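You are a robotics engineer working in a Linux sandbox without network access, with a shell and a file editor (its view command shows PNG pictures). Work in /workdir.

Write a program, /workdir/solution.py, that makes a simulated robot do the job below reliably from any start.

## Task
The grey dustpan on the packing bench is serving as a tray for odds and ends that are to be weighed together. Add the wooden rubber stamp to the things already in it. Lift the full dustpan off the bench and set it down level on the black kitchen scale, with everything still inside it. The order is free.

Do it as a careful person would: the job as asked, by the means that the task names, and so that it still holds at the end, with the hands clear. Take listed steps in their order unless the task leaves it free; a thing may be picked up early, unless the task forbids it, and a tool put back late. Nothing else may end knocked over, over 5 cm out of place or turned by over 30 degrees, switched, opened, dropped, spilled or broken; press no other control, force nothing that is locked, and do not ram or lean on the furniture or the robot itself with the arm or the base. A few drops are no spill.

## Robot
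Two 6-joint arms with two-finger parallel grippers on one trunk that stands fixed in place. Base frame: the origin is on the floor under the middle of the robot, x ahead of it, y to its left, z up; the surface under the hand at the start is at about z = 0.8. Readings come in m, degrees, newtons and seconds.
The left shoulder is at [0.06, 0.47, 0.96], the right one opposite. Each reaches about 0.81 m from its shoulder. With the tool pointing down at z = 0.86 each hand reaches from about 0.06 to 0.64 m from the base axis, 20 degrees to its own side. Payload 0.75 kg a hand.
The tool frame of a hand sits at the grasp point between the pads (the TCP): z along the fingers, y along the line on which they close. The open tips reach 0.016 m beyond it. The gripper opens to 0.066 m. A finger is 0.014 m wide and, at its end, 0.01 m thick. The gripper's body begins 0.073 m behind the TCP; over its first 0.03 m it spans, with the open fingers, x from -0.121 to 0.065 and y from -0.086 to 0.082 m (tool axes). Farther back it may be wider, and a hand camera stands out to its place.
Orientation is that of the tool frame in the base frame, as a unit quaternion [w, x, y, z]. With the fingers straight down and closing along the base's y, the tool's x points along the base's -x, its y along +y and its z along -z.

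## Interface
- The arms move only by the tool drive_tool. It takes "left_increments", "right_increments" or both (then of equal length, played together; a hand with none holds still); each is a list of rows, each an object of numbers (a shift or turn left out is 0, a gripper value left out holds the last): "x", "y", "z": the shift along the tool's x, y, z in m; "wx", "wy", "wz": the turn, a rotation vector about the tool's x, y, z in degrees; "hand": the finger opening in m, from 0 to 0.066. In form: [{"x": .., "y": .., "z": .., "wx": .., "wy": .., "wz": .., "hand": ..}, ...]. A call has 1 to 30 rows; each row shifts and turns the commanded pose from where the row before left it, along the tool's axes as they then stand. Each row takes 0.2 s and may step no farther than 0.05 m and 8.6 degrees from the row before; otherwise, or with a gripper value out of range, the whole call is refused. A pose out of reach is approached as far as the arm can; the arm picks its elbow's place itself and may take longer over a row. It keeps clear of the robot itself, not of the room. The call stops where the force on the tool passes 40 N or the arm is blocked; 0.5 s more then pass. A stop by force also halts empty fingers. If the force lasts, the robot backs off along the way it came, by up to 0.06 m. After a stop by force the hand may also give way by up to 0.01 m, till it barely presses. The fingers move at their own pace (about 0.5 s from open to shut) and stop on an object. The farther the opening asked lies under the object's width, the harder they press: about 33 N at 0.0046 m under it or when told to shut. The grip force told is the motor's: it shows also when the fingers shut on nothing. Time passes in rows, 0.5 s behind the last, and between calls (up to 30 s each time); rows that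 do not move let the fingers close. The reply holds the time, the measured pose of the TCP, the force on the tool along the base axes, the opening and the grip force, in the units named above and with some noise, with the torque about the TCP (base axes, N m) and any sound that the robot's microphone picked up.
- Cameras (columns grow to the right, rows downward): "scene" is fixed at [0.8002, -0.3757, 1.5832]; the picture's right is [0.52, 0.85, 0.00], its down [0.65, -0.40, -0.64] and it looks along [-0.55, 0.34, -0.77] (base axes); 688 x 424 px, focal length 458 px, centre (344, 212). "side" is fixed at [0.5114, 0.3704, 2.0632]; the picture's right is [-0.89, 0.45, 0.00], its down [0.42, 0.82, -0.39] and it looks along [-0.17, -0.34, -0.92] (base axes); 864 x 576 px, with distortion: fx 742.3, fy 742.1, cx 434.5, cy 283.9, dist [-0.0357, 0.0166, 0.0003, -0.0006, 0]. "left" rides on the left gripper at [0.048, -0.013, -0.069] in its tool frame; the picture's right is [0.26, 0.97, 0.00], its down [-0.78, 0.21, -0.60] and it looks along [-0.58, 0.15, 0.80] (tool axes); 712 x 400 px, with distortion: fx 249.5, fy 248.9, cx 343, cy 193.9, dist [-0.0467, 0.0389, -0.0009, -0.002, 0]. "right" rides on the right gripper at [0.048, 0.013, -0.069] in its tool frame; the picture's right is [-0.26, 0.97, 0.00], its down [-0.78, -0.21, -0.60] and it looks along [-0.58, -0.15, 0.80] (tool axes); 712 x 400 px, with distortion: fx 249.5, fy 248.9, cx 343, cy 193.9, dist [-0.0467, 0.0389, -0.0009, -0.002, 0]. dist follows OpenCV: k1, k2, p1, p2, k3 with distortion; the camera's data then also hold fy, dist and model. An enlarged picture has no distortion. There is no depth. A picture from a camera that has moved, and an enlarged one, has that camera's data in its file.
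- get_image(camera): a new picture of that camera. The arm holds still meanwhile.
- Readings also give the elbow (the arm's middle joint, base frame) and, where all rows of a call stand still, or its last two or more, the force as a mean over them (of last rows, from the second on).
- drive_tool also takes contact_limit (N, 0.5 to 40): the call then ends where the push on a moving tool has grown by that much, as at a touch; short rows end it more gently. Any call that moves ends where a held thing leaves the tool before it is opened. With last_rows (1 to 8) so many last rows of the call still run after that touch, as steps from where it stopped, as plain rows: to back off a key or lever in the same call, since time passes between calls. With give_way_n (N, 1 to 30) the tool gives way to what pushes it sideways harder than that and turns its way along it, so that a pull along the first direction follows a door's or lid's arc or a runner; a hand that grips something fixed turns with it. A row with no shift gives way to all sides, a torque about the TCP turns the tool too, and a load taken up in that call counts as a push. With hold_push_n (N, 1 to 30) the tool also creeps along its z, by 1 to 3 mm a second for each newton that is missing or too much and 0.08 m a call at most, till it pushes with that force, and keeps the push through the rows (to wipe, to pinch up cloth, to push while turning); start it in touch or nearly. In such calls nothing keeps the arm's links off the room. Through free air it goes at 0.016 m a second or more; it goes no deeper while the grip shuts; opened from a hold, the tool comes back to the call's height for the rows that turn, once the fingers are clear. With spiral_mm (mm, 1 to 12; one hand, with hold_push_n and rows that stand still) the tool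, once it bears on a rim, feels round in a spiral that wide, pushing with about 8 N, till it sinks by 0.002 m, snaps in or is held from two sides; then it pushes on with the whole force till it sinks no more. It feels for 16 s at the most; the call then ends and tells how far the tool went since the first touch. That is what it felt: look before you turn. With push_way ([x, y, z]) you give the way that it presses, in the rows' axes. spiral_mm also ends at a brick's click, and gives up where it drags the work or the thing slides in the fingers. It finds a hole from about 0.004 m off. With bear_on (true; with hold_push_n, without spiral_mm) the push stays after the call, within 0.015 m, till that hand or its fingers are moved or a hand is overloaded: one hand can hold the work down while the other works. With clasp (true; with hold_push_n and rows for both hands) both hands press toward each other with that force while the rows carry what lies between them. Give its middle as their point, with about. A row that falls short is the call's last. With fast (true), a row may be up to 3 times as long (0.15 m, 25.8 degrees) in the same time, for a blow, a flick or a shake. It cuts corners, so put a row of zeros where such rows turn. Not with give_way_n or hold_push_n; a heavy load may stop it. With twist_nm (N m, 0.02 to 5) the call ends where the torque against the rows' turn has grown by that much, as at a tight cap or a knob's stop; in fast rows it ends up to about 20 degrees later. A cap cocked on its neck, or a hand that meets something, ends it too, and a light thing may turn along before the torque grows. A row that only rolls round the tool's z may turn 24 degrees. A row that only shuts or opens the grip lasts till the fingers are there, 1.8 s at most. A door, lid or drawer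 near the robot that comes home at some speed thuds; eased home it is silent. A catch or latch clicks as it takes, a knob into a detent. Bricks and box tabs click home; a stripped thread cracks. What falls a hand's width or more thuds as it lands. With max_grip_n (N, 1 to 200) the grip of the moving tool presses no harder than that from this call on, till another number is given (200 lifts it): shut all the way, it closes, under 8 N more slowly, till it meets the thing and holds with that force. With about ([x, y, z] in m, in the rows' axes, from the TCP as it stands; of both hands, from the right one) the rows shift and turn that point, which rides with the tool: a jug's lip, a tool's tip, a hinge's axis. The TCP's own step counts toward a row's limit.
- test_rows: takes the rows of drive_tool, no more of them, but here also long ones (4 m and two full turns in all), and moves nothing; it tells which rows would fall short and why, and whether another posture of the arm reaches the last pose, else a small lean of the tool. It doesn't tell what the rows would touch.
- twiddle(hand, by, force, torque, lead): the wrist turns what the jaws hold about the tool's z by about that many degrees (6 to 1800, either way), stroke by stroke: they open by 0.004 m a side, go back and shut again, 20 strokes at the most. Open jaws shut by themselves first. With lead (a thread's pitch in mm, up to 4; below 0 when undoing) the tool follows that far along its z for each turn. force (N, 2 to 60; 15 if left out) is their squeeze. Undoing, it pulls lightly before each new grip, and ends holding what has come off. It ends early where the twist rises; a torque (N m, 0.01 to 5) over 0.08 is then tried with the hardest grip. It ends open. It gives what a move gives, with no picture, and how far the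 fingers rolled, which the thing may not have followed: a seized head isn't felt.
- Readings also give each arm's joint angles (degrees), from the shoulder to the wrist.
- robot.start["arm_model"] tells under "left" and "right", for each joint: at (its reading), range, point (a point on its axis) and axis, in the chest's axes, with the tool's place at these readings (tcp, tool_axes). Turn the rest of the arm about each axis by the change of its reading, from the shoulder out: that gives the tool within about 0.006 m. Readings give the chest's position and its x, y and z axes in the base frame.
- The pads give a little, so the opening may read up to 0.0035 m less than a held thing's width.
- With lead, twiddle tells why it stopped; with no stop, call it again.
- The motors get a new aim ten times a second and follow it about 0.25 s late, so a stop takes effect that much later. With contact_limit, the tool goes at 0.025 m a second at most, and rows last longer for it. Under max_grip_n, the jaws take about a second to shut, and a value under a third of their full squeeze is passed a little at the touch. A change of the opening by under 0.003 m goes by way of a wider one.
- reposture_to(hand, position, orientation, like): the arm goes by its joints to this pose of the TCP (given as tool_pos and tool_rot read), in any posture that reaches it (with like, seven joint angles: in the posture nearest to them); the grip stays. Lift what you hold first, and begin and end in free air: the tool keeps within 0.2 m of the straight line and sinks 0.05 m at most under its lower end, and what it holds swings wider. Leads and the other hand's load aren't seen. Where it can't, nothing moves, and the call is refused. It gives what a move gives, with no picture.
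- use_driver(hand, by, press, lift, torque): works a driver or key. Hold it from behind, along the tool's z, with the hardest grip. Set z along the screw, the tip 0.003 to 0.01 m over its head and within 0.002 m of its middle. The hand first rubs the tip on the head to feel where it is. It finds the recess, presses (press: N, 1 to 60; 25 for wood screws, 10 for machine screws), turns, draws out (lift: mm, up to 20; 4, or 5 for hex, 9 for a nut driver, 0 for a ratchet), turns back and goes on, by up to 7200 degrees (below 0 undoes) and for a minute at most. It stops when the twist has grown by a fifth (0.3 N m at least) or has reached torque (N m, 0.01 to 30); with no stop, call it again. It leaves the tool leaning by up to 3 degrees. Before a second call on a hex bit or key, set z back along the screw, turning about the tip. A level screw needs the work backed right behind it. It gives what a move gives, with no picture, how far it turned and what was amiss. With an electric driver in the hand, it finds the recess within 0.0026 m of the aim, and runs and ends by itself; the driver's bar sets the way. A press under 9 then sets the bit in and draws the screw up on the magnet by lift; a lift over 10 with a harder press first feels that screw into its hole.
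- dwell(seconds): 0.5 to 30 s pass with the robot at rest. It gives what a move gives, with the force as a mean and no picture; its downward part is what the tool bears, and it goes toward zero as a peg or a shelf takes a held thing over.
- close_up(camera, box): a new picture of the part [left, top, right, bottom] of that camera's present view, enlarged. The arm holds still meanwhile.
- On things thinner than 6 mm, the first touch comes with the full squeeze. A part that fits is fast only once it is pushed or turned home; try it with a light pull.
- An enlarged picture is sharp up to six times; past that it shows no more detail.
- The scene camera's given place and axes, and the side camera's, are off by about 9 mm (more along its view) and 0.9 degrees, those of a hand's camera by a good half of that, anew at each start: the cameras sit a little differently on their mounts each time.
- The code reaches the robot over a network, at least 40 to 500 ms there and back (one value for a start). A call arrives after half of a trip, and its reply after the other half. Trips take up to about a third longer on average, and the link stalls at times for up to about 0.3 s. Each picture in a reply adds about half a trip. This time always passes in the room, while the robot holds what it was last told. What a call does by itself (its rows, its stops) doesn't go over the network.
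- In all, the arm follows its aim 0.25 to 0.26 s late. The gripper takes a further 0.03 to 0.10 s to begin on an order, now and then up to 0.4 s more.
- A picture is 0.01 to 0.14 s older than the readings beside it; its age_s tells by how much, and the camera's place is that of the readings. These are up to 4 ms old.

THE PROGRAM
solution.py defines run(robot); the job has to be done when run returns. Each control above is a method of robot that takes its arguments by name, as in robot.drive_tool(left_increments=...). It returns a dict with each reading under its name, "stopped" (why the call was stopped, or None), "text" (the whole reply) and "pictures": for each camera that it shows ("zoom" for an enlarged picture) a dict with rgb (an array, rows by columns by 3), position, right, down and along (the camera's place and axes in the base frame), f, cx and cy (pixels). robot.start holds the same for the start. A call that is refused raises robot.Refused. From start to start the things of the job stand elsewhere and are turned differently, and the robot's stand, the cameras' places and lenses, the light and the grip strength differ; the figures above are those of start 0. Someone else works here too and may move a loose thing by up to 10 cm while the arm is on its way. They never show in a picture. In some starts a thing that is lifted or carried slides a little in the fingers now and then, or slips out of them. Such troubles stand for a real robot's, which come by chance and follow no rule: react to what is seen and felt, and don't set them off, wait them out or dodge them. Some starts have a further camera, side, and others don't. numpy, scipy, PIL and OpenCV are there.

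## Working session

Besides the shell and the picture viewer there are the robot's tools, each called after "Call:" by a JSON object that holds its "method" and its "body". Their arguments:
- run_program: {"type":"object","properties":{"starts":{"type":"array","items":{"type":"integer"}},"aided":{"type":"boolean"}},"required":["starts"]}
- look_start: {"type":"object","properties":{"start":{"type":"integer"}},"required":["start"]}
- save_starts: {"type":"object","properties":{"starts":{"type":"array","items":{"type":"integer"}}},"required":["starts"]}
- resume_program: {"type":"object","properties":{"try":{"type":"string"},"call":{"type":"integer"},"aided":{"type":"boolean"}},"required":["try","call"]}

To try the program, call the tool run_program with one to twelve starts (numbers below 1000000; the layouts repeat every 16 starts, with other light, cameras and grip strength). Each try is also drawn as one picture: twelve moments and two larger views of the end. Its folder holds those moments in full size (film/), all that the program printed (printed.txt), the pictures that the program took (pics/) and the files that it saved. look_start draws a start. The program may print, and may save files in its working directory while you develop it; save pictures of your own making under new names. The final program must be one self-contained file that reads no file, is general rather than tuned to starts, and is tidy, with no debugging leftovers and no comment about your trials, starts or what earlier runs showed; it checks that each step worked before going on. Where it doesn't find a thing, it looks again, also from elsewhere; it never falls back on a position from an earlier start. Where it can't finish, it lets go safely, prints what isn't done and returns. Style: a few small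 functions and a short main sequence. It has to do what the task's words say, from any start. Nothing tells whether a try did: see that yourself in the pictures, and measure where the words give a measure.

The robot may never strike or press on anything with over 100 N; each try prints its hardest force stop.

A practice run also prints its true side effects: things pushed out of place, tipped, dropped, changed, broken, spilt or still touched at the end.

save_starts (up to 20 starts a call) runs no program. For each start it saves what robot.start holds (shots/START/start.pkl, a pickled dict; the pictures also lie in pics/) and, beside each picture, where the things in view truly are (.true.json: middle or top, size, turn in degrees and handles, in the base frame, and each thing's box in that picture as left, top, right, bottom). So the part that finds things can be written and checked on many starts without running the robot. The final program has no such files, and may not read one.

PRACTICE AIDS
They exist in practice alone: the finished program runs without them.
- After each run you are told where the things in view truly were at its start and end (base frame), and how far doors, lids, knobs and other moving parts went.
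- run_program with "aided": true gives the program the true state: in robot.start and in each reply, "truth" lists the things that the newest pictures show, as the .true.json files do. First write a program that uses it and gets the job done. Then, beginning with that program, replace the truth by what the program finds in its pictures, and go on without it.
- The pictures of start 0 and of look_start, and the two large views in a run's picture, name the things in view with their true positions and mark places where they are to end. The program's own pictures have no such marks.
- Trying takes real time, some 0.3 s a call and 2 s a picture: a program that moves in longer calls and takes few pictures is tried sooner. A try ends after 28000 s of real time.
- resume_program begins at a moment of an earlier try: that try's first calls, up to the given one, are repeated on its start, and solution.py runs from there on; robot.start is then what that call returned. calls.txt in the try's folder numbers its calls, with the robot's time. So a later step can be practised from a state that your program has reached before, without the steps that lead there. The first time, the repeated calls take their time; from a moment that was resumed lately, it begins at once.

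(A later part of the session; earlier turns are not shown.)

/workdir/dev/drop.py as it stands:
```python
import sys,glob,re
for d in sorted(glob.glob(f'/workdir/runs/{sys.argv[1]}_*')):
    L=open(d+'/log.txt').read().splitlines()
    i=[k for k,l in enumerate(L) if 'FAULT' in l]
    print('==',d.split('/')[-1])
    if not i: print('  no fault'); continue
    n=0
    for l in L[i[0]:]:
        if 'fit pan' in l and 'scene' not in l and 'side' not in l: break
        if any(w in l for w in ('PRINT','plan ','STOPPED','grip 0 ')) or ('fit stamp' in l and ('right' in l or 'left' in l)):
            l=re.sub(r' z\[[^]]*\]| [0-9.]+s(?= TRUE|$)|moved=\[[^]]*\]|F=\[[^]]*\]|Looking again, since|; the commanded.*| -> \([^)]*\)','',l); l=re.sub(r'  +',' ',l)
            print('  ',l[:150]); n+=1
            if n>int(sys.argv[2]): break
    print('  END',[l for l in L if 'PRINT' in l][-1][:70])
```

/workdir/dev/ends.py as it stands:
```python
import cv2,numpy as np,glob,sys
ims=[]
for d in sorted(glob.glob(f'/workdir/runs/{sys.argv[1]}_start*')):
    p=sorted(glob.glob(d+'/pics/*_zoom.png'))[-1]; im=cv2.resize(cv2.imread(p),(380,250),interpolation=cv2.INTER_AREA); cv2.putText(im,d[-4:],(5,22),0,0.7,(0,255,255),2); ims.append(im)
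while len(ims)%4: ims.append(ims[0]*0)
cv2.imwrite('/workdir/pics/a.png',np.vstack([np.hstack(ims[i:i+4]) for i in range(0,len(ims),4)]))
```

Call:
{"method": "run_program", "body": {"starts": [400,401,402,403,404,405,406,407], "aided": true}}

```text
start 400: the program ran to its end; ended at 383 s after 194 calls; force stops 0; side effects: none; picture: runs/039_start400/film.png
truly, at the start (base frame, m): rubber stamp middle [0.363, -0.114, 0.839], turned -146.0 degrees; dustpan top [0.4, 0.137, 0.805], turned 0.0 degrees; dustpan middle [0.362, 0.137, 0.832], turned 0.0 degrees; kitchen scale pan top [0.375, -0.282, 0.824], turned 0.0 degrees; empty tape core middle [0.4, 0.197, 0.828], turned -90.0 degrees; marker pen middle [0.425, 0.087, 0.813], turned -90.0 degrees; kitchen scale middle [0.375, -0.3, 0.812], turned 0.0 degrees; kitchen scale tare button middle [0.453, -0.406, 0.825], slid to -0.0 (shut 0.0, open 0.002); this way up label middle [0.548, -0.153, 0.801], turned -90.0 degrees; fragile label middle [0.548, -0.047, 0.801], turned -90.0 degrees; packing slip middle [0.56, -0.312, 0.8]; label backing sheet middle [0.585, -0.1, 0.8], turned -90.0 degrees
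truly, at the end (base frame, m): rubber stamp middle [0.347, -0.282, 0.843], turned -167.0 degrees; dustpan top [0.371, -0.262, 0.829], turned -1.0 degrees; dustpan middle [0.334, -0.262, 0.856], turned -1.0 degrees; kitchen scale pan top [0.373, -0.284, 0.824], turned 1.0 degrees; marker pen middle [0.391, -0.311, 0.836], turned -89.0 degrees; kitchen scale tare button middle [0.453, -0.407, 0.825], slid to -0.0 (shut 0.0, open 0.002); kitchen scale middle [0.373, -0.302, 0.812], turned 1.0 degrees; empty tape core middle [0.375, -0.194, 0.852], turned -93.0 degrees
truly, parts that move: kitchen scale tare button slides from 0 (shut) to 2 (open) mm: -0 at the start, -0 to -0 on the way, -0 at the end
Looking again, since the stamp slipped out of the fingers.
Looking again, since the stamp seems to have been moved.
Done: the dustpan is on the scale, with the stamp and its other things in it.

start 401: the program ran to its end; ended at 499 s after 250 calls; force stops 0; side effects: none; picture: runs/039_start401/film.png
truly, at the start (base frame, m): rubber stamp middle [0.459, -0.114, 0.839], turned 12.0 degrees; dustpan top [0.4, 0.137, 0.805], turned 0.0 degrees; dustpan middle [0.362, 0.137, 0.832], turned 0.0 degrees; kitchen scale pan top [0.375, -0.282, 0.824], turned 0.0 degrees; marker pen middle [0.425, 0.087, 0.813], turned -90.0 degrees; empty tape core middle [0.4, 0.197, 0.828], turned -90.0 degrees; kitchen scale middle [0.375, -0.3, 0.812], turned 0.0 degrees; kitchen scale tare button middle [0.453, -0.406, 0.825], slid to -0.0 (shut 0.0, open 0.002); fragile label middle [0.548, -0.047, 0.801], turned -90.0 degrees; this way up label middle [0.548, -0.153, 0.801], turned -90.0 degrees; packing slip middle [0.56, -0.312, 0.8]; label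 backing sheet middle [0.585, -0.1, 0.8], turned -90.0 degrees; heavy label middle [0.621, -0.047, 0.801], turned -90.0 degrees; checked label middle [0.621, -0.153, 0.801], turned -90.0 degrees; sponge middle [0.57, 0.34, 0.816]; spare tape roll middle [0.705, 0.11, 0.824], turned -90.0 degrees
truly, at the end (base frame, m): rubber stamp middle [0.349, -0.297, 0.867], turned 92.0 degrees; dustpan top [0.369, -0.263, 0.829], turned 0.0 degrees; dustpan middle [0.331, -0.264, 0.856], turned 0.0 degrees; kitchen scale pan top [0.375, -0.282, 0.824], turned 0.0 degrees; marker pen middle [0.394, -0.314, 0.837], turned -89.0 degrees; kitchen scale tare button middle [0.453, -0.406, 0.825], slid to -0.0 (shut 0.0, open 0.002); kitchen scale middle [0.375, -0.3, 0.812], turned 0.0 degrees; empty tape core middle [0.368, -0.203, 0.852], turned -90.0 degrees
truly, parts that move: kitchen scale tare button slides from 0 (shut) to 2 (open) mm: -0 at the start, -0 to -0 on the way, -0 at the end
Looking again, since the right arm was stopped: stopped in row 5 (right hand): the held thing left the tool; the commanded pose is now the measured one.
Looking again, since the right arm was stopped: stopped in row 5 (right hand): the held thing left the tool; the commanded pose is now the measured one.
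Looking again, since the stamp slipped out of the fingers.
Looking again, since the right arm was stopped: stopped in row 1 (right hand): the held thing left the tool; the commanded pose is now the measured one.
Done: the dustpan is on the scale, with the stamp and its other things in it.

start 402: the program ran to its end; ended at 322 s after 158 calls; force stops 0; side effects: none; picture: runs/039_start402/film.png
truly, at the start (base frame, m): rubber stamp middle [0.421, -0.145, 0.839], turned -156.0 degrees; dustpan top [0.45, 0.087, 0.805], turned 0.0 degrees; dustpan middle [0.412, 0.087, 0.832], turned 0.0 degrees; kitchen scale pan top [0.425, -0.332, 0.824], turned 0.0 degrees; empty tape core middle [0.45, 0.147, 0.828], turned -90.0 degrees; marker pen middle [0.475, 0.037, 0.813], turned -90.0 degrees; kitchen scale middle [0.425, -0.35, 0.812], turned 0.0 degrees; fragile label middle [0.598, -0.097, 0.801], turned -90.0 degrees; sponge middle [0.62, 0.29, 0.816]; label backing sheet middle [0.635, -0.15, 0.8], turned -90.0 degrees; heavy label middle [0.671, -0.097, 0.801], turned -90.0 degrees; this way up label middle [0.598, -0.203, 0.801], turned -90.0 degrees; kitchen scale tare button middle [0.503, -0.456, 0.825], slid to -0.0 (shut 0.0, open 0.002); spare tape roll middle [0.755, 0.06, 0.824], turned -90.0 degrees
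truly, at the end (base frame, m): rubber stamp middle [0.411, -0.351, 0.843], turned 21.0 degrees; dustpan top [0.424, -0.312, 0.829], turned 1.0 degrees; dustpan middle [0.386, -0.313, 0.856], turned 1.0 degrees; kitchen scale pan top [0.425, -0.332, 0.824], turned 0.0 degrees; marker pen middle [0.45, -0.361, 0.836], turned -91.0 degrees; kitchen scale middle [0.425, -0.35, 0.812], turned 0.0 degrees; empty tape core middle [0.422, -0.253, 0.852], turned -90.0 degrees; kitchen scale tare button middle [0.503, -0.456, 0.825], slid to -0.0 (shut 0.0, open 0.002)
truly, parts that move: kitchen scale tare button slides from 0 (shut) to 2 (open) mm: -0 at the start, -0 to -0 on the way, -0 at the end; front flap of the spare carton turns from 90 (shut) to 0 (open) degrees: -6 at the start, -6 to -6 on the way, -6 at the end
Looking again, since the stamp slipped out of the fingers.
Looking again, since the right arm was stopped: stopped in row 9 (right hand): the held thing left the tool; the commanded pose is now the measured one.
Done: the dustpan is on the scale, with the stamp and its other things in it.

start 403: the program ran to its end; ended at 493 s after 277 calls; force stops 0; side effects: none; picture: runs/039_start403/film.png
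truly, at the start (base frame, m): rubber stamp middle [0.468, -0.102, 0.839], turned 81.0 degrees; dustpan top [0.45, 0.137, 0.805], turned 0.0 degrees; dustpan middle [0.412, 0.137, 0.832], turned 0.0 degrees; kitchen scale pan top [0.425, -0.282, 0.824], turned 0.0 degrees; kitchen scale middle [0.425, -0.3, 0.812], turned 0.0 degrees; empty tape core middle [0.45, 0.197, 0.828], turned -90.0 degrees; marker pen middle [0.475, 0.087, 0.813], turned -90.0 degrees; this way up label middle [0.598, -0.153, 0.801], turned -90.0 degrees; kitchen scale tare button middle [0.503, -0.406, 0.825], slid to -0.0 (shut 0.0, open 0.002); packing slip middle [0.61, -0.312, 0.8]; fragile label middle [0.598, -0.047, 0.801], turned -90.0 degrees; label backing sheet middle [0.635, -0.1, 0.8], turned -90.0 degrees; checked label middle [0.671, -0.153, 0.801], turned -90.0 degrees; heavy label middle [0.671, -0.047, 0.801], turned -90.0 degrees; sponge middle [0.62, 0.34, 0.816]; packing slip middle [0.61, -0.475, 0.8]
truly, at the end (base frame, m): rubber stamp middle [0.399, -0.289, 0.866], turned 92.0 degrees; dustpan top [0.427, -0.258, 0.829], turned 0.0 degrees; dustpan middle [0.389, -0.258, 0.856], turned 0.0 degrees; kitchen scale pan top [0.425, -0.282, 0.824], turned 0.0 degrees; marker pen middle [0.444, -0.308, 0.836], turned -89.0 degrees; kitchen scale middle [0.425, -0.3, 0.812], turned 0.0 degrees; kitchen scale tare button middle [0.503, -0.406, 0.825], slid to -0.0 (shut 0.0, open 0.002); empty tape core middle [0.43, -0.2, 0.852], turned -90.0 degrees
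truly, parts that move: kitchen scale tare button slides from 0 (shut) to 2 (open) mm: -0 at the start, -0 to -0 on the way, -0 at the end; top desk pedestal drawer slides from 0 (shut) to 455 (open) mm: 0 at the start, 0 to 0 on the way, 0 at the end
Looking again, since the right arm was stopped: stopped in row 5 (right hand): the held thing left the tool; the commanded pose is now the measured one.
Looking again, since the stamp slipped out of the fingers.
Looking again, since the dustpan slid in the fingers.
Looking again, since the dustpan slid in the fingers.
Looking again, since the dustpan slid in the fingers.
Looking again, since the right arm was stopped: stopped in row 1 (right hand): the held thing left the tool; the commanded pose is now the measured one.
Done: the dustpan is on the scale, with the stamp and its other things in it.

start 404: the program ran to its end; ended at 285 s after 168 calls; force stops 0; side effects: none; picture: runs/039_start404/film.png
truly, at the start (base frame, m): rubber stamp middle [0.442, 0.011, 0.839], turned -22.0 degrees; dustpan top [0.45, 0.187, 0.805], turned 0.0 degrees; dustpan middle [0.412, 0.187, 0.832], turned 0.0 degrees; kitchen scale pan top [0.425, -0.232, 0.824], turned 0.0 degrees; empty tape core middle [0.45, 0.247, 0.828], turned -90.0 degrees; marker pen middle [0.475, 0.137, 0.813], turned -90.0 degrees; kitchen scale middle [0.425, -0.25, 0.812], turned 0.0 degrees; this way up label middle [0.598, -0.103, 0.801], turned -90.0 degrees; fragile label middle [0.598, 0.003, 0.801], turned -90.0 degrees; kitchen scale tare button middle [0.503, -0.356, 0.825], slid to -0.0 (shut 0.0, open 0.002); label backing sheet middle [0.635, -0.05, 0.8], turned -90.0 degrees; packing slip middle [0.61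, -0.262, 0.8]; checked label middle [0.671, -0.103, 0.801], turned -90.0 degrees; heavy label middle [0.671, 0.003, 0.801], turned -90.0 degrees
truly, at the end (base frame, m): rubber stamp middle [0.411, -0.249, 0.867], turned -98.0 degrees; dustpan top [0.429, -0.208, 0.829], turned -1.0 degrees; dustpan middle [0.391, -0.208, 0.856], turned -1.0 degrees; kitchen scale pan top [0.425, -0.232, 0.824], turned 0.0 degrees; marker pen middle [0.447, -0.259, 0.836], turned -91.0 degrees; kitchen scale tare button middle [0.503, -0.356, 0.825], slid to -0.0 (shut 0.0, open 0.002); kitchen scale middle [0.425, -0.25, 0.812], turned 0.0 degrees
truly, parts that move: kitchen scale tare button slides from 0 (shut) to 2 (open) mm: -0 at the start, -0 to -0 on the way, -0 at the end; top desk pedestal drawer slides from 0 (shut) to 455 (open) mm: 0 at the start, 0 to 0 on the way, 0 at the end
Looking again, since the stamp slipped out of the fingers.
Done: the dustpan is on the scale, with the stamp and its other things in it.

start 405: the program ran to its end; ended at 297 s after 201 calls; force stops 0; side effects: none; picture: runs/039_start405/film.png
truly, at the start (base frame, m): rubber stamp middle [0.454, 0.021, 0.839], turned -12.0 degrees; dustpan top [0.45, 0.187, 0.805], turned 0.0 degrees; dustpan middle [0.412, 0.187, 0.832], turned 0.0 degrees; kitchen scale pan top [0.425, -0.232, 0.824], turned 0.0 degrees; marker pen middle [0.475, 0.137, 0.813], turned -90.0 degrees; empty tape core middle [0.45, 0.247, 0.828], turned -90.0 degrees; kitchen scale middle [0.425, -0.25, 0.812], turned 0.0 degrees; fragile label middle [0.598, 0.003, 0.801], turned -90.0 degrees; label backing sheet middle [0.635, -0.05, 0.8], turned -90.0 degrees; this way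 up label middle [0.598, -0.103, 0.801], turned -90.0 degrees; heavy label middle [0.671, 0.003, 0.801], turned -90.0 degrees; kitchen scale tare button middle [0.503, -0.356, 0.825], slid to -0.0 (shut 0.0, open 0.002); sponge middle [0.62, 0.39, 0.816]
truly, at the end (base frame, m): rubber stamp middle [0.415, -0.251, 0.867], turned -87.0 degrees; dustpan top [0.43, -0.211, 0.829], turned -1.0 degrees; dustpan middle [0.392, -0.21, 0.856], turned -1.0 degrees; kitchen scale pan top [0.425, -0.232, 0.824], turned 0.0 degrees; marker pen middle [0.448, -0.262, 0.836], turned -91.0 degrees; kitchen scale tare button middle [0.503, -0.356, 0.825], slid to -0.0 (shut 0.0, open 0.002); kitchen scale middle [0.425, -0.25, 0.812], turned 0.0 degrees
truly, parts that move: kitchen scale tare button slides from 0 (shut) to 2 (open) mm: -0 at the start, -0 to -0 on the way, -0 at the end; top desk pedestal drawer slides from 0 (shut) to 455 (open) mm: 0 at the start, 0 to 0 on the way, 0 at the end
Looking again, since the stamp slipped out of the fingers.
Looking again, since the dustpan slid in the fingers.
Done: the dustpan is on the scale, with the stamp and its other things in it.

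start 406: the program ran to its end; ended at 472 s after 248 calls; force stops 0; side effects: none; picture: runs/039_start406/film.png
truly, at the start (base frame, m): rubber stamp middle [0.396, -0.109, 0.839], turned -75.0 degrees; dustpan top [0.4, 0.137, 0.805], turned 0.0 degrees; dustpan middle [0.362, 0.137, 0.832], turned 0.0 degrees; kitchen scale pan top [0.375, -0.282, 0.824], turned 0.0 degrees; empty tape core middle [0.4, 0.198, 0.828], turned -90.0 degrees; marker pen middle [0.425, 0.087, 0.813], turned -90.0 degrees; kitchen scale middle [0.375, -0.3, 0.812], turned 0.0 degrees; this way up label middle [0.548, -0.153, 0.801], turned -90.0 degrees; fragile label middle [0.548, -0.047, 0.801], turned -90.0 degrees; label backing sheet middle [0.585, -0.1, 0.8], turned -90.0 degrees; kitchen scale tare button middle [0.453, -0.406, 0.825], slid to -0.0 (shut 0.0, open 0.002); packing slip middle [0.56, -0.312, 0.8]; checked label middle [0.621, -0.153, 0.801], turned -90.0 degrees; heavy label middle [0.621, -0.047, 0.801], turned -90.0 degrees; sponge middle [0.57, 0.34, 0.816]; spare tape roll middle [0.705, 0.11, 0.824], turned -90.0 degrees
truly, at the end (base frame, m): rubber stamp middle [0.402, -0.299, 0.853], turned 96.0 degrees; dustpan top [0.374, -0.262, 0.829], turned 0.0 degrees; dustpan middle [0.337, -0.262, 0.856], turned 0.0 degrees; kitchen scale pan top [0.375, -0.282, 0.824], turned 0.0 degrees; marker pen middle [0.398, -0.314, 0.837], turned -90.0 degrees; kitchen scale tare button middle [0.453, -0.406, 0.825], slid to -0.0 (shut 0.0, open 0.002); kitchen scale middle [0.375, -0.3, 0.812], turned 0.0 degrees; empty tape core middle [0.375, -0.203, 0.852], turned -91.0 degrees
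truly, parts that move: kitchen scale tare button slides from 0 (shut) to 2 (open) mm: -0 at the start, -0 to -0 on the way, -0 at the end
Looking again, since the right arm was stopped: stopped in row 5 (right hand): the held thing left the tool; the commanded pose is now the measured one.
Looking again, since the stamp slipped out of the fingers.
Looking again, since the stamp is not where it was seen.
Looking again, since the stamp is not where it was seen.
Looking again, since the stamp is not where it was seen.
Looking again, since the stamp seems to have been moved.
Done: the dustpan is on the scale, with the stamp and its other things in it.

start 407: the program ran to its end; ended at 289 s after 186 calls; force stops 0; side effects: none; picture: runs/039_start407/film.png
truly, at the start (base frame, m): rubber stamp middle [0.437, -0.103, 0.839], turned 53.0 degrees; dustpan top [0.4, 0.137, 0.805], turned 0.0 degrees; dustpan middle [0.362, 0.137, 0.832], turned 0.0 degrees; kitchen scale pan top [0.375, -0.282, 0.824], turned 0.0 degrees; empty tape core middle [0.4, 0.198, 0.828], turned -90.0 degrees; marker pen middle [0.425, 0.087, 0.813], turned -90.0 degrees; kitchen scale middle [0.375, -0.3, 0.812], turned 0.0 degrees; fragile label middle [0.548, -0.047, 0.801], turned -90.0 degrees; kitchen scale tare button middle [0.453, -0.406, 0.825], slid to -0.0 (shut 0.0, open 0.002); sponge middle [0.57, 0.34, 0.816]; this way up label middle [0.548, -0.153, 0.801], turned -90.0 degrees; heavy label middle [0.621, -0.047, 0.801], turned -90.0 degrees; label backing sheet middle [0.585, -0.1, 0.8], turned -90.0 degrees; packing slip middle [0.56, -0.312, 0.8]; spare tape roll middle [0.705, 0.11, 0.824], turned -90.0 degrees; checked label middle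 [0.621, -0.153, 0.801], turned -90.0 degrees
truly, at the end (base frame, m): rubber stamp middle [0.397, -0.292, 0.853], turned -86.0 degrees; dustpan top [0.375, -0.258, 0.829], turned 0.0 degrees; dustpan middle [0.338, -0.258, 0.856], turned 0.0 degrees; kitchen scale pan top [0.375, -0.282, 0.824], turned 0.0 degrees; marker pen middle [0.396, -0.304, 0.837], turned -92.0 degrees; kitchen scale tare button middle [0.453, -0.406, 0.825], slid to -0.0 (shut 0.0, open 0.002); kitchen scale middle [0.375, -0.3, 0.812], turned 0.0 degrees; empty tape core middle [0.375, -0.197, 0.852], turned -90.0 degrees
truly, parts that move: kitchen scale tare button slides from 0 (shut) to 2 (open) mm: -0 at the start, -0 to -0 on the way, -0 at the end
Looking again, since the stamp slipped out of the fingers.
Looking again, since the left arm was stopped: stopped in row 2 (left hand): the held thing left the tool; the commanded pose is now the measured one.
Done: the dustpan is on the scale, with the stamp and its other things in it.
```

```bash
cd /workdir; python3 dev/drop.py 039 16
```

```text
== 039_start400
   [ 31 57.3] PRINT the stamp slipped out of the fingers.
   [ 45 101.2] fit stamp right q=0.46 (341 -155 838 | 8.2 -1.5 27.3) TRUE yaw -148.0 tilt 60 h[0.347, -0.171, 0.842]
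   [ 45 101.2] fit stamp right q=0.65 (362 -186 818 | 56.6 15.1 31.1) TRUE yaw -148.0 tilt 60 h[0.347, -0.171, 0.842]
   [ 47 106.2] plan right tool (355 -191 840 | 36.5 -28.0 100.2) place (388 76 844 | 89.2 13.8 13.8)
   [ 52 116.6] fit stamp right q=0.50 (335 -168 826 | 69.2 23.7 29.3) d[-20 24 -15 -16 -8 3] TRUE yaw -148.0 tilt 60 h[0.347, -0.171, 0.842]
   [ 53 116.6] PRINT the stamp seems to have been moved.
   [ 66 162.9] fit stamp right q=0.41 (338 -151 834 | 4.2 -4.0 23.3) TRUE yaw -148.0 tilt 60 h[0.347, -0.171, 0.842]
   [ 66 162.9] fit stamp right q=0.66 (361 -186 819 | 57.3 15.6 31.0) TRUE yaw -148.0 tilt 60 h[0.347, -0.171, 0.842]
   [ 68 168.4] plan right tool (354 -191 840 | 36.5 -28.0 100.2) place (386 75 844 | 89.2 13.9 13.9)
   [ 74 180.1] fit stamp right q=0.61 (334 -168 827 | 61.5 27.0 19.6) d[-20 23 -13 -26 -3 -1] TRUE yaw -148.0 tilt 60 h[0.347, -0.171, 0.842]
   [ 77 185.4] fit stamp right q=0.52 (337 -168 832 | 62.6 26.2 19.7) d[ 3 1 5 1 0 -1] TRUE yaw -148.0 tilt 60 h[0.347, -0.171, 0.842]
   [ 80 189.6] fit stamp right q=0.54 (338 -167 833 | 63.1 26.4 19.6) d[1 0 1 0 0 0] TRUE yaw -148.0 tilt 60 h[0.347, -0.171, 0.842]
   [ 83 195.9] right grip 0 w=0.0294 g=22.8 
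   [104 231.4] plan left tool (320 179 828 | -11.8 -11.7 -89.9) place (383 1 800 | 0.0 0.0 -0.2)
  END [194 378.4] PRINT Done: the dustpan is on the scale, with the stamp an
== 039_start401
   [ 92 186.7] PRINT the stamp slipped out of the fingers.
   [101 193.7] plan right tool (413 -81 823 | -9.8 -23.7 -44.3) place (377 59 820 | 90.0 2.7 2.7)
   [106 218.2] fit stamp right q=0.65 (418 -65 812 | 46.8 -102.8 -99.5) d[ 5 15 -5 0 -4 -2] TRUE yaw 47.0 tilt 89 h[0.412, -0.073, 0.816]
   [110 224.9] fit stamp right q=0.66 (415 -66 811 | 47.9 -102.4 -99.3) d[-3 -1 -1 0 0 1] TRUE yaw 47.0 tilt 89 h[0.412, -0.073, 0.816]
   [112 228.8] fit stamp right q=0.63 (414 -66 812 | 47.9 -102.6 -99.3) d[-1 0 1 0 0 0] TRUE yaw 47.0 tilt 89 h[0.412, -0.073, 0.816]
   [115 235.6] right grip 0 w=0.0302 g=23.1 
   [119 241.8] STOPPED stopped in row 1 (right hand): the held thing left the tool
   [119 241.8] PRINT the right arm was stopped: stopped in row 1 (right hand): the held thing left the tool
   [129 251.2] plan right tool (411 -80 861 | 9.2 -34.2 29.1) place (377 93 865 | 0.0 0.0 92.6)
   [134 275.1] fit stamp right q=0.72 (414 -54 863 | 2.0 0.3 60.0) d[ 3 26 2 2 1 -3] TRUE yaw 61.0 tilt 0 h[0.411, -0.072, 0.861]
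   [137 280.9] fit stamp right q=0.72 (410 -56 863 | 2.4 -0.1 59.5) d[-4 -3 0 1 0 -1] TRUE yaw 61.0 tilt 0 h[0.411, -0.072, 0.861]
   [139 284.7] fit stamp right q=0.71 (409 -57 863 | 2.7 0.0 59.5) d[-1 -1 0 0 0 0] TRUE yaw 61.0 tilt 0 h[0.411, -0.072, 0.861]
   [142 291.8] right grip 0 w=0.0301 g=22.9 
   [163 329.9] plan left tool (314 169 828 | -11.7 -11.8 -89.2) place (379 -6 800 | 0.0 0.0 0.5)
  END [250 492.4] PRINT Done: the dustpan is on the scale, with the stamp an
== 039_start402
   [ 31 63.8] PRINT the stamp slipped out of the fingers.
   [ 40 71.0] plan right tool (505 -129 823 | 7.9 -29.3 29.3) place (425 82 820 | -53.4 94.5 41.0)
   [ 45 94.9] fit stamp right q=0.64 (519 -127 819 | -29.8 102.0 20.2) d[14 2 2 -2 0 2] TRUE yaw 30.0 tilt 108 h[0.518, -0.135, 0.816]
   [ 48 100.7] fit stamp right q=0.64 (519 -125 816 | -29.3 102.0 19.9) d[ 0 2 -2 0 0 0] TRUE yaw 30.0 tilt 108 h[0.518, -0.135, 0.816]
   [ 50 104.6] fit stamp right q=0.62 (518 -125 815 | -30.5 103.6 19.2) d[-1 0 -1 -1 1 0] TRUE yaw 30.0 tilt 108 h[0.518, -0.135, 0.816]
   [ 53 111.4] right grip 0 w=0.0297 g=28.8 
   [ 57 119.2] STOPPED stopped in row 9 (right hand): the held thing left the tool
   [ 57 119.2] PRINT the right arm was stopped: stopped in row 9 (right hand): the held thing left the tool
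   [ 66 127.2] plan right tool (594 -184 823 | 31.3 -31.3 86.0) place (427 36 820 | 89.1 15.1 15.1)
   [ 71 151.7] fit stamp right q=0.66 (607 -181 799 | 85.8 29.2 27.0) d[ 13 2 -17 -1 1 2] TRUE yaw 36.0 tilt 89 h[0.608, -0.187, 0.817]
   [ 75 159.0] fit stamp right q=0.65 (605 -177 803 | 84.4 29.0 27.5) d[-2 4 3 -1 -1 0] TRUE yaw 36.0 tilt 89 h[0.608, -0.187, 0.817]
   [ 77 162.9] fit stamp right q=0.62 (604 -179 806 | 84.0 28.9 27.3) d[-1 -2 3 0 0 0] TRUE yaw 36.0 tilt 89 h[0.608, -0.187, 0.817]
   [ 80 170.0] right grip 0 w=0.0305 g=28.3 
   [101 209.8] plan right tool (356 38 828 | 19.2 -19.8 86.8) place (407 -302 824 | 0.0 0.0 -1.1)
  END [158 315.9] PRINT Done: the dustpan is on the scale, with the stamp an
== 039_start403
   [ 58 108.1] PRINT the stamp slipped out of the fingers.
   [ 67 114.5] plan right tool (429 -193 885 | 0.0 -45.0 0.0) place (426 110 889 | 0.0 0.0 96.0)
   [ 72 135.7] fit stamp right q=0.66 (424 -183 881 | 3.1 -1.3 36.1) d[-5 9 -4 3 0 0] TRUE yaw 35.0 tilt 0 h[0.429, -0.196, 0.885]
   [ 75 140.5] fit stamp right q=0.64 (422 -186 880 | 3.2 -1.6 36.2) d[-2 -3 0 0 0 0] TRUE yaw 35.0 tilt 0 h[0.429, -0.196, 0.885]
   [ 77 143.5] fit stamp right q=0.56 (422 -188 881 | 3.8 -0.8 35.9) d[-1 -2 0 0 1 0] TRUE yaw 35.0 tilt 0 h[0.429, -0.196, 0.885]
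   [ 80 148.7] right grip 0 w=0.0293 g=26.0 
   [101 184.3] plan left tool (362 185 828 | -11.7 -11.8 -88.7) place (421 2 800 | 0.0 0.0 0.9)
  END [277 487.9] PRINT Done: the dustpan is on the scale, with the stamp an
== 039_start404
   [ 31 56.5] PRINT the stamp slipped out of the fingers.
   [ 40 63.6] plan left tool (436 17 861 | -7.9 -19.0 -44.5) place (424 152 865 | 0.0 0.0 83.5)
   [ 45 86.0] fit stamp left q=0.69 (447 10 850 | 8.4 6.7 166.7) d[ 11 -7 -11 -3 6 8] TRUE yaw -21.0 tilt 0 h[0.443, 0.011, 0.861]
   [ 48 90.7] fit stamp left q=0.70 (446 14 854 | 8.1 6.9 166.5) d[-1 4 4 0 0 0] TRUE yaw -21.0 tilt 0 h[0.443, 0.011, 0.861]
   [ 51 94.9] fit stamp left q=0.68 (448 15 855 | 8.3 6.7 166.2) d[2 1 1 0 0 0] TRUE yaw -21.0 tilt 0 h[0.443, 0.011, 0.861]
   [ 55 101.5] left grip 0 w=0.0294 g=32.4 
   [ 77 138.0] plan left tool (361 235 828 | -11.7 -11.8 -89.0) place (421 53 800 | 0.0 0.0 0.3)
  END [168 280.4] PRINT Done: the dustpan is on the scale, with the stamp an
== 039_start405
   [ 31 47.6] PRINT the stamp slipped out of the fingers.
   [ 40 54.1] plan left tool (451 28 861 | -7.9 -19.0 -44.5) place (426 162 865 | 0.0 0.0 95.2)
   [ 45 71.8] fit stamp left q=0.68 (462 11 855 | 5.9 5.8 173.7) d[ 11 -18 -6 -3 4 4] TRUE yaw -11.0 tilt 0 h[0.457, 0.021, 0.861]
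   [ 48 76.2] fit stamp left q=0.68 (460 15 857 | 5.2 6.6 173.4) d[-2 4 2 -1 0 0] TRUE yaw -11.0 tilt 0 h[0.457, 0.021, 0.861]
   [ 51 79.5] fit stamp left q=0.65 (460 18 859 | 5.2 6.7 173.7) d[0 3 2 0 0 0] TRUE yaw -11.0 tilt 0 h[0.457, 0.021, 0.861]
   [ 55 85.4] left grip 0 w=0.0297 g=32.8 
   [ 80 121.3] plan left tool (363 236 828 | -11.7 -11.8 -89.2) place (422 54 800 | 0.0 0.0 -0.1)
  END [201 294.1] PRINT Done: the dustpan is on the scale, with the stamp an
== 039_start406
   [ 55 103.7] PRINT the stamp slipped out of the fingers.
   [ 64 110.1] plan left tool (385 -48 823 | -16.3 -21.3 -73.7) place (394 111 820 | -80.2 80.1 61.6)
   [ 69 131.7] fit stamp left q=0.45 (374 -46 806 | -127.3 34.8 96.1) d[-10 2 -11 -2 0 0] TRUE yaw 51.0 tilt 89 h[0.371, -0.038, 0.816]
   [ 69 131.7] PRINT the stamp is not where it was seen.
   [ 77 139.2] plan left tool (385 -48 823 | -16.3 -21.3 -73.7) place (394 111 820 | -80.4 80.0 61.7)
   [ 82 160.9] fit stamp left q=0.43 (374 -47 805 | -127.2 15.8 89.1) d[-11 1 -11 10 -8 6] TRUE yaw 51.0 tilt 89 h[0.371, -0.038, 0.816]
   [ 82 160.9] PRINT the stamp is not where it was seen.
   [ 91 169.7] plan left tool (385 -48 823 | -10.5 -18.1 -59.4) place (394 111 820 | -80.4 80.1 61.7)
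   [ 96 191.3] fit stamp left q=0.45 (377 -45 806 | -122.9 8.9 83.1) d[ -8 3 -10 18 -12 5] TRUE yaw 51.0 tilt 89 h[0.371, -0.038, 0.816]
   [ 96 191.3] PRINT the stamp is not where it was seen.
   [106 199.0] plan left tool (364 -41 823 | -13.1 -17.0 -74.2) place (410 95 820 | 71.7 -65.4 -65.4)
   [111 229.7] fit stamp left q=0.68 (376 -45 807 | 49.9 -98.8 -94.4) d[ 12 -5 -10 -1 -3 2] TRUE yaw 51.0 tilt 89 h[0.371, -0.038, 0.816]
   [112 229.7] PRINT the stamp seems to have been moved.
   [123 239.7] plan left tool (364 -41 823 | -13.1 -17.0 -74.2) place (410 93 820 | 72.0 -64.9 -64.9)
   [128 271.4] fit stamp left q=0.67 (376 -46 806 | 50.4 -98.9 -94.1) d[ 12 -5 -10 -1 -4 2] TRUE yaw 51.0 tilt 89 h[0.371, -0.038, 0.816]
   [131 276.1] fit stamp left q=0.66 (373 -44 809 | 50.4 -98.2 -94.9) d[-3 2 3 1 0 0] TRUE yaw 51.0 tilt 89 h[0.371, -0.038, 0.816]
   [133 279.0] fit stamp left q=0.64 (372 -43 810 | 50.4 -98.0 -94.6) d[-1 0 1 0 0 0] TRUE yaw 51.0 tilt 89 h[0.371, -0.038, 0.816]
  END [248 467.2] PRINT Done: the dustpan is on the scale, with the stamp an
== 039_start407
   [ 31 49.8] PRINT the stamp slipped out of the fingers.
   [ 40 56.1] plan left tool (400 -28 823 | -15.7 -15.7 -89.0) place (434 93 821 | 67.7 71.7 71.7)
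   [ 45 75.6] fit stamp left q=0.64 (404 -28 811 | 43.7 108.6 99.2) d[ 4 -1 -6 -3 5 0] TRUE yaw -42.0 tilt 89 h[0.405, -0.018, 0.816]
   [ 48 80.2] fit stamp left q=0.62 (404 -26 813 | 43.7 108.3 99.3) d[1 2 2 0 0 0] TRUE yaw -42.0 tilt 89 h[0.405, -0.018, 0.816]
   [ 50 82.9] fit stamp left q=0.56 (405 -25 814 | 42.7 108.0 99.0) d[ 0 1 1 0 -1 0] TRUE yaw -42.0 tilt 89 h[0.405, -0.018, 0.816]
   [ 53 88.0] left grip 0 w=0.0304 g=33.3 
   [ 72 117.8] plan left tool (316 168 828 | -11.8 -11.7 -89.8) place (368 -9 800 | 0.0 0.0 -0.5)
  END [186 285.3] PRINT Done: the dustpan is on the scale, with the stamp an
```

```bash
cd /workdir; python3 dev/ends.py 039
```

```text
(no output)
```

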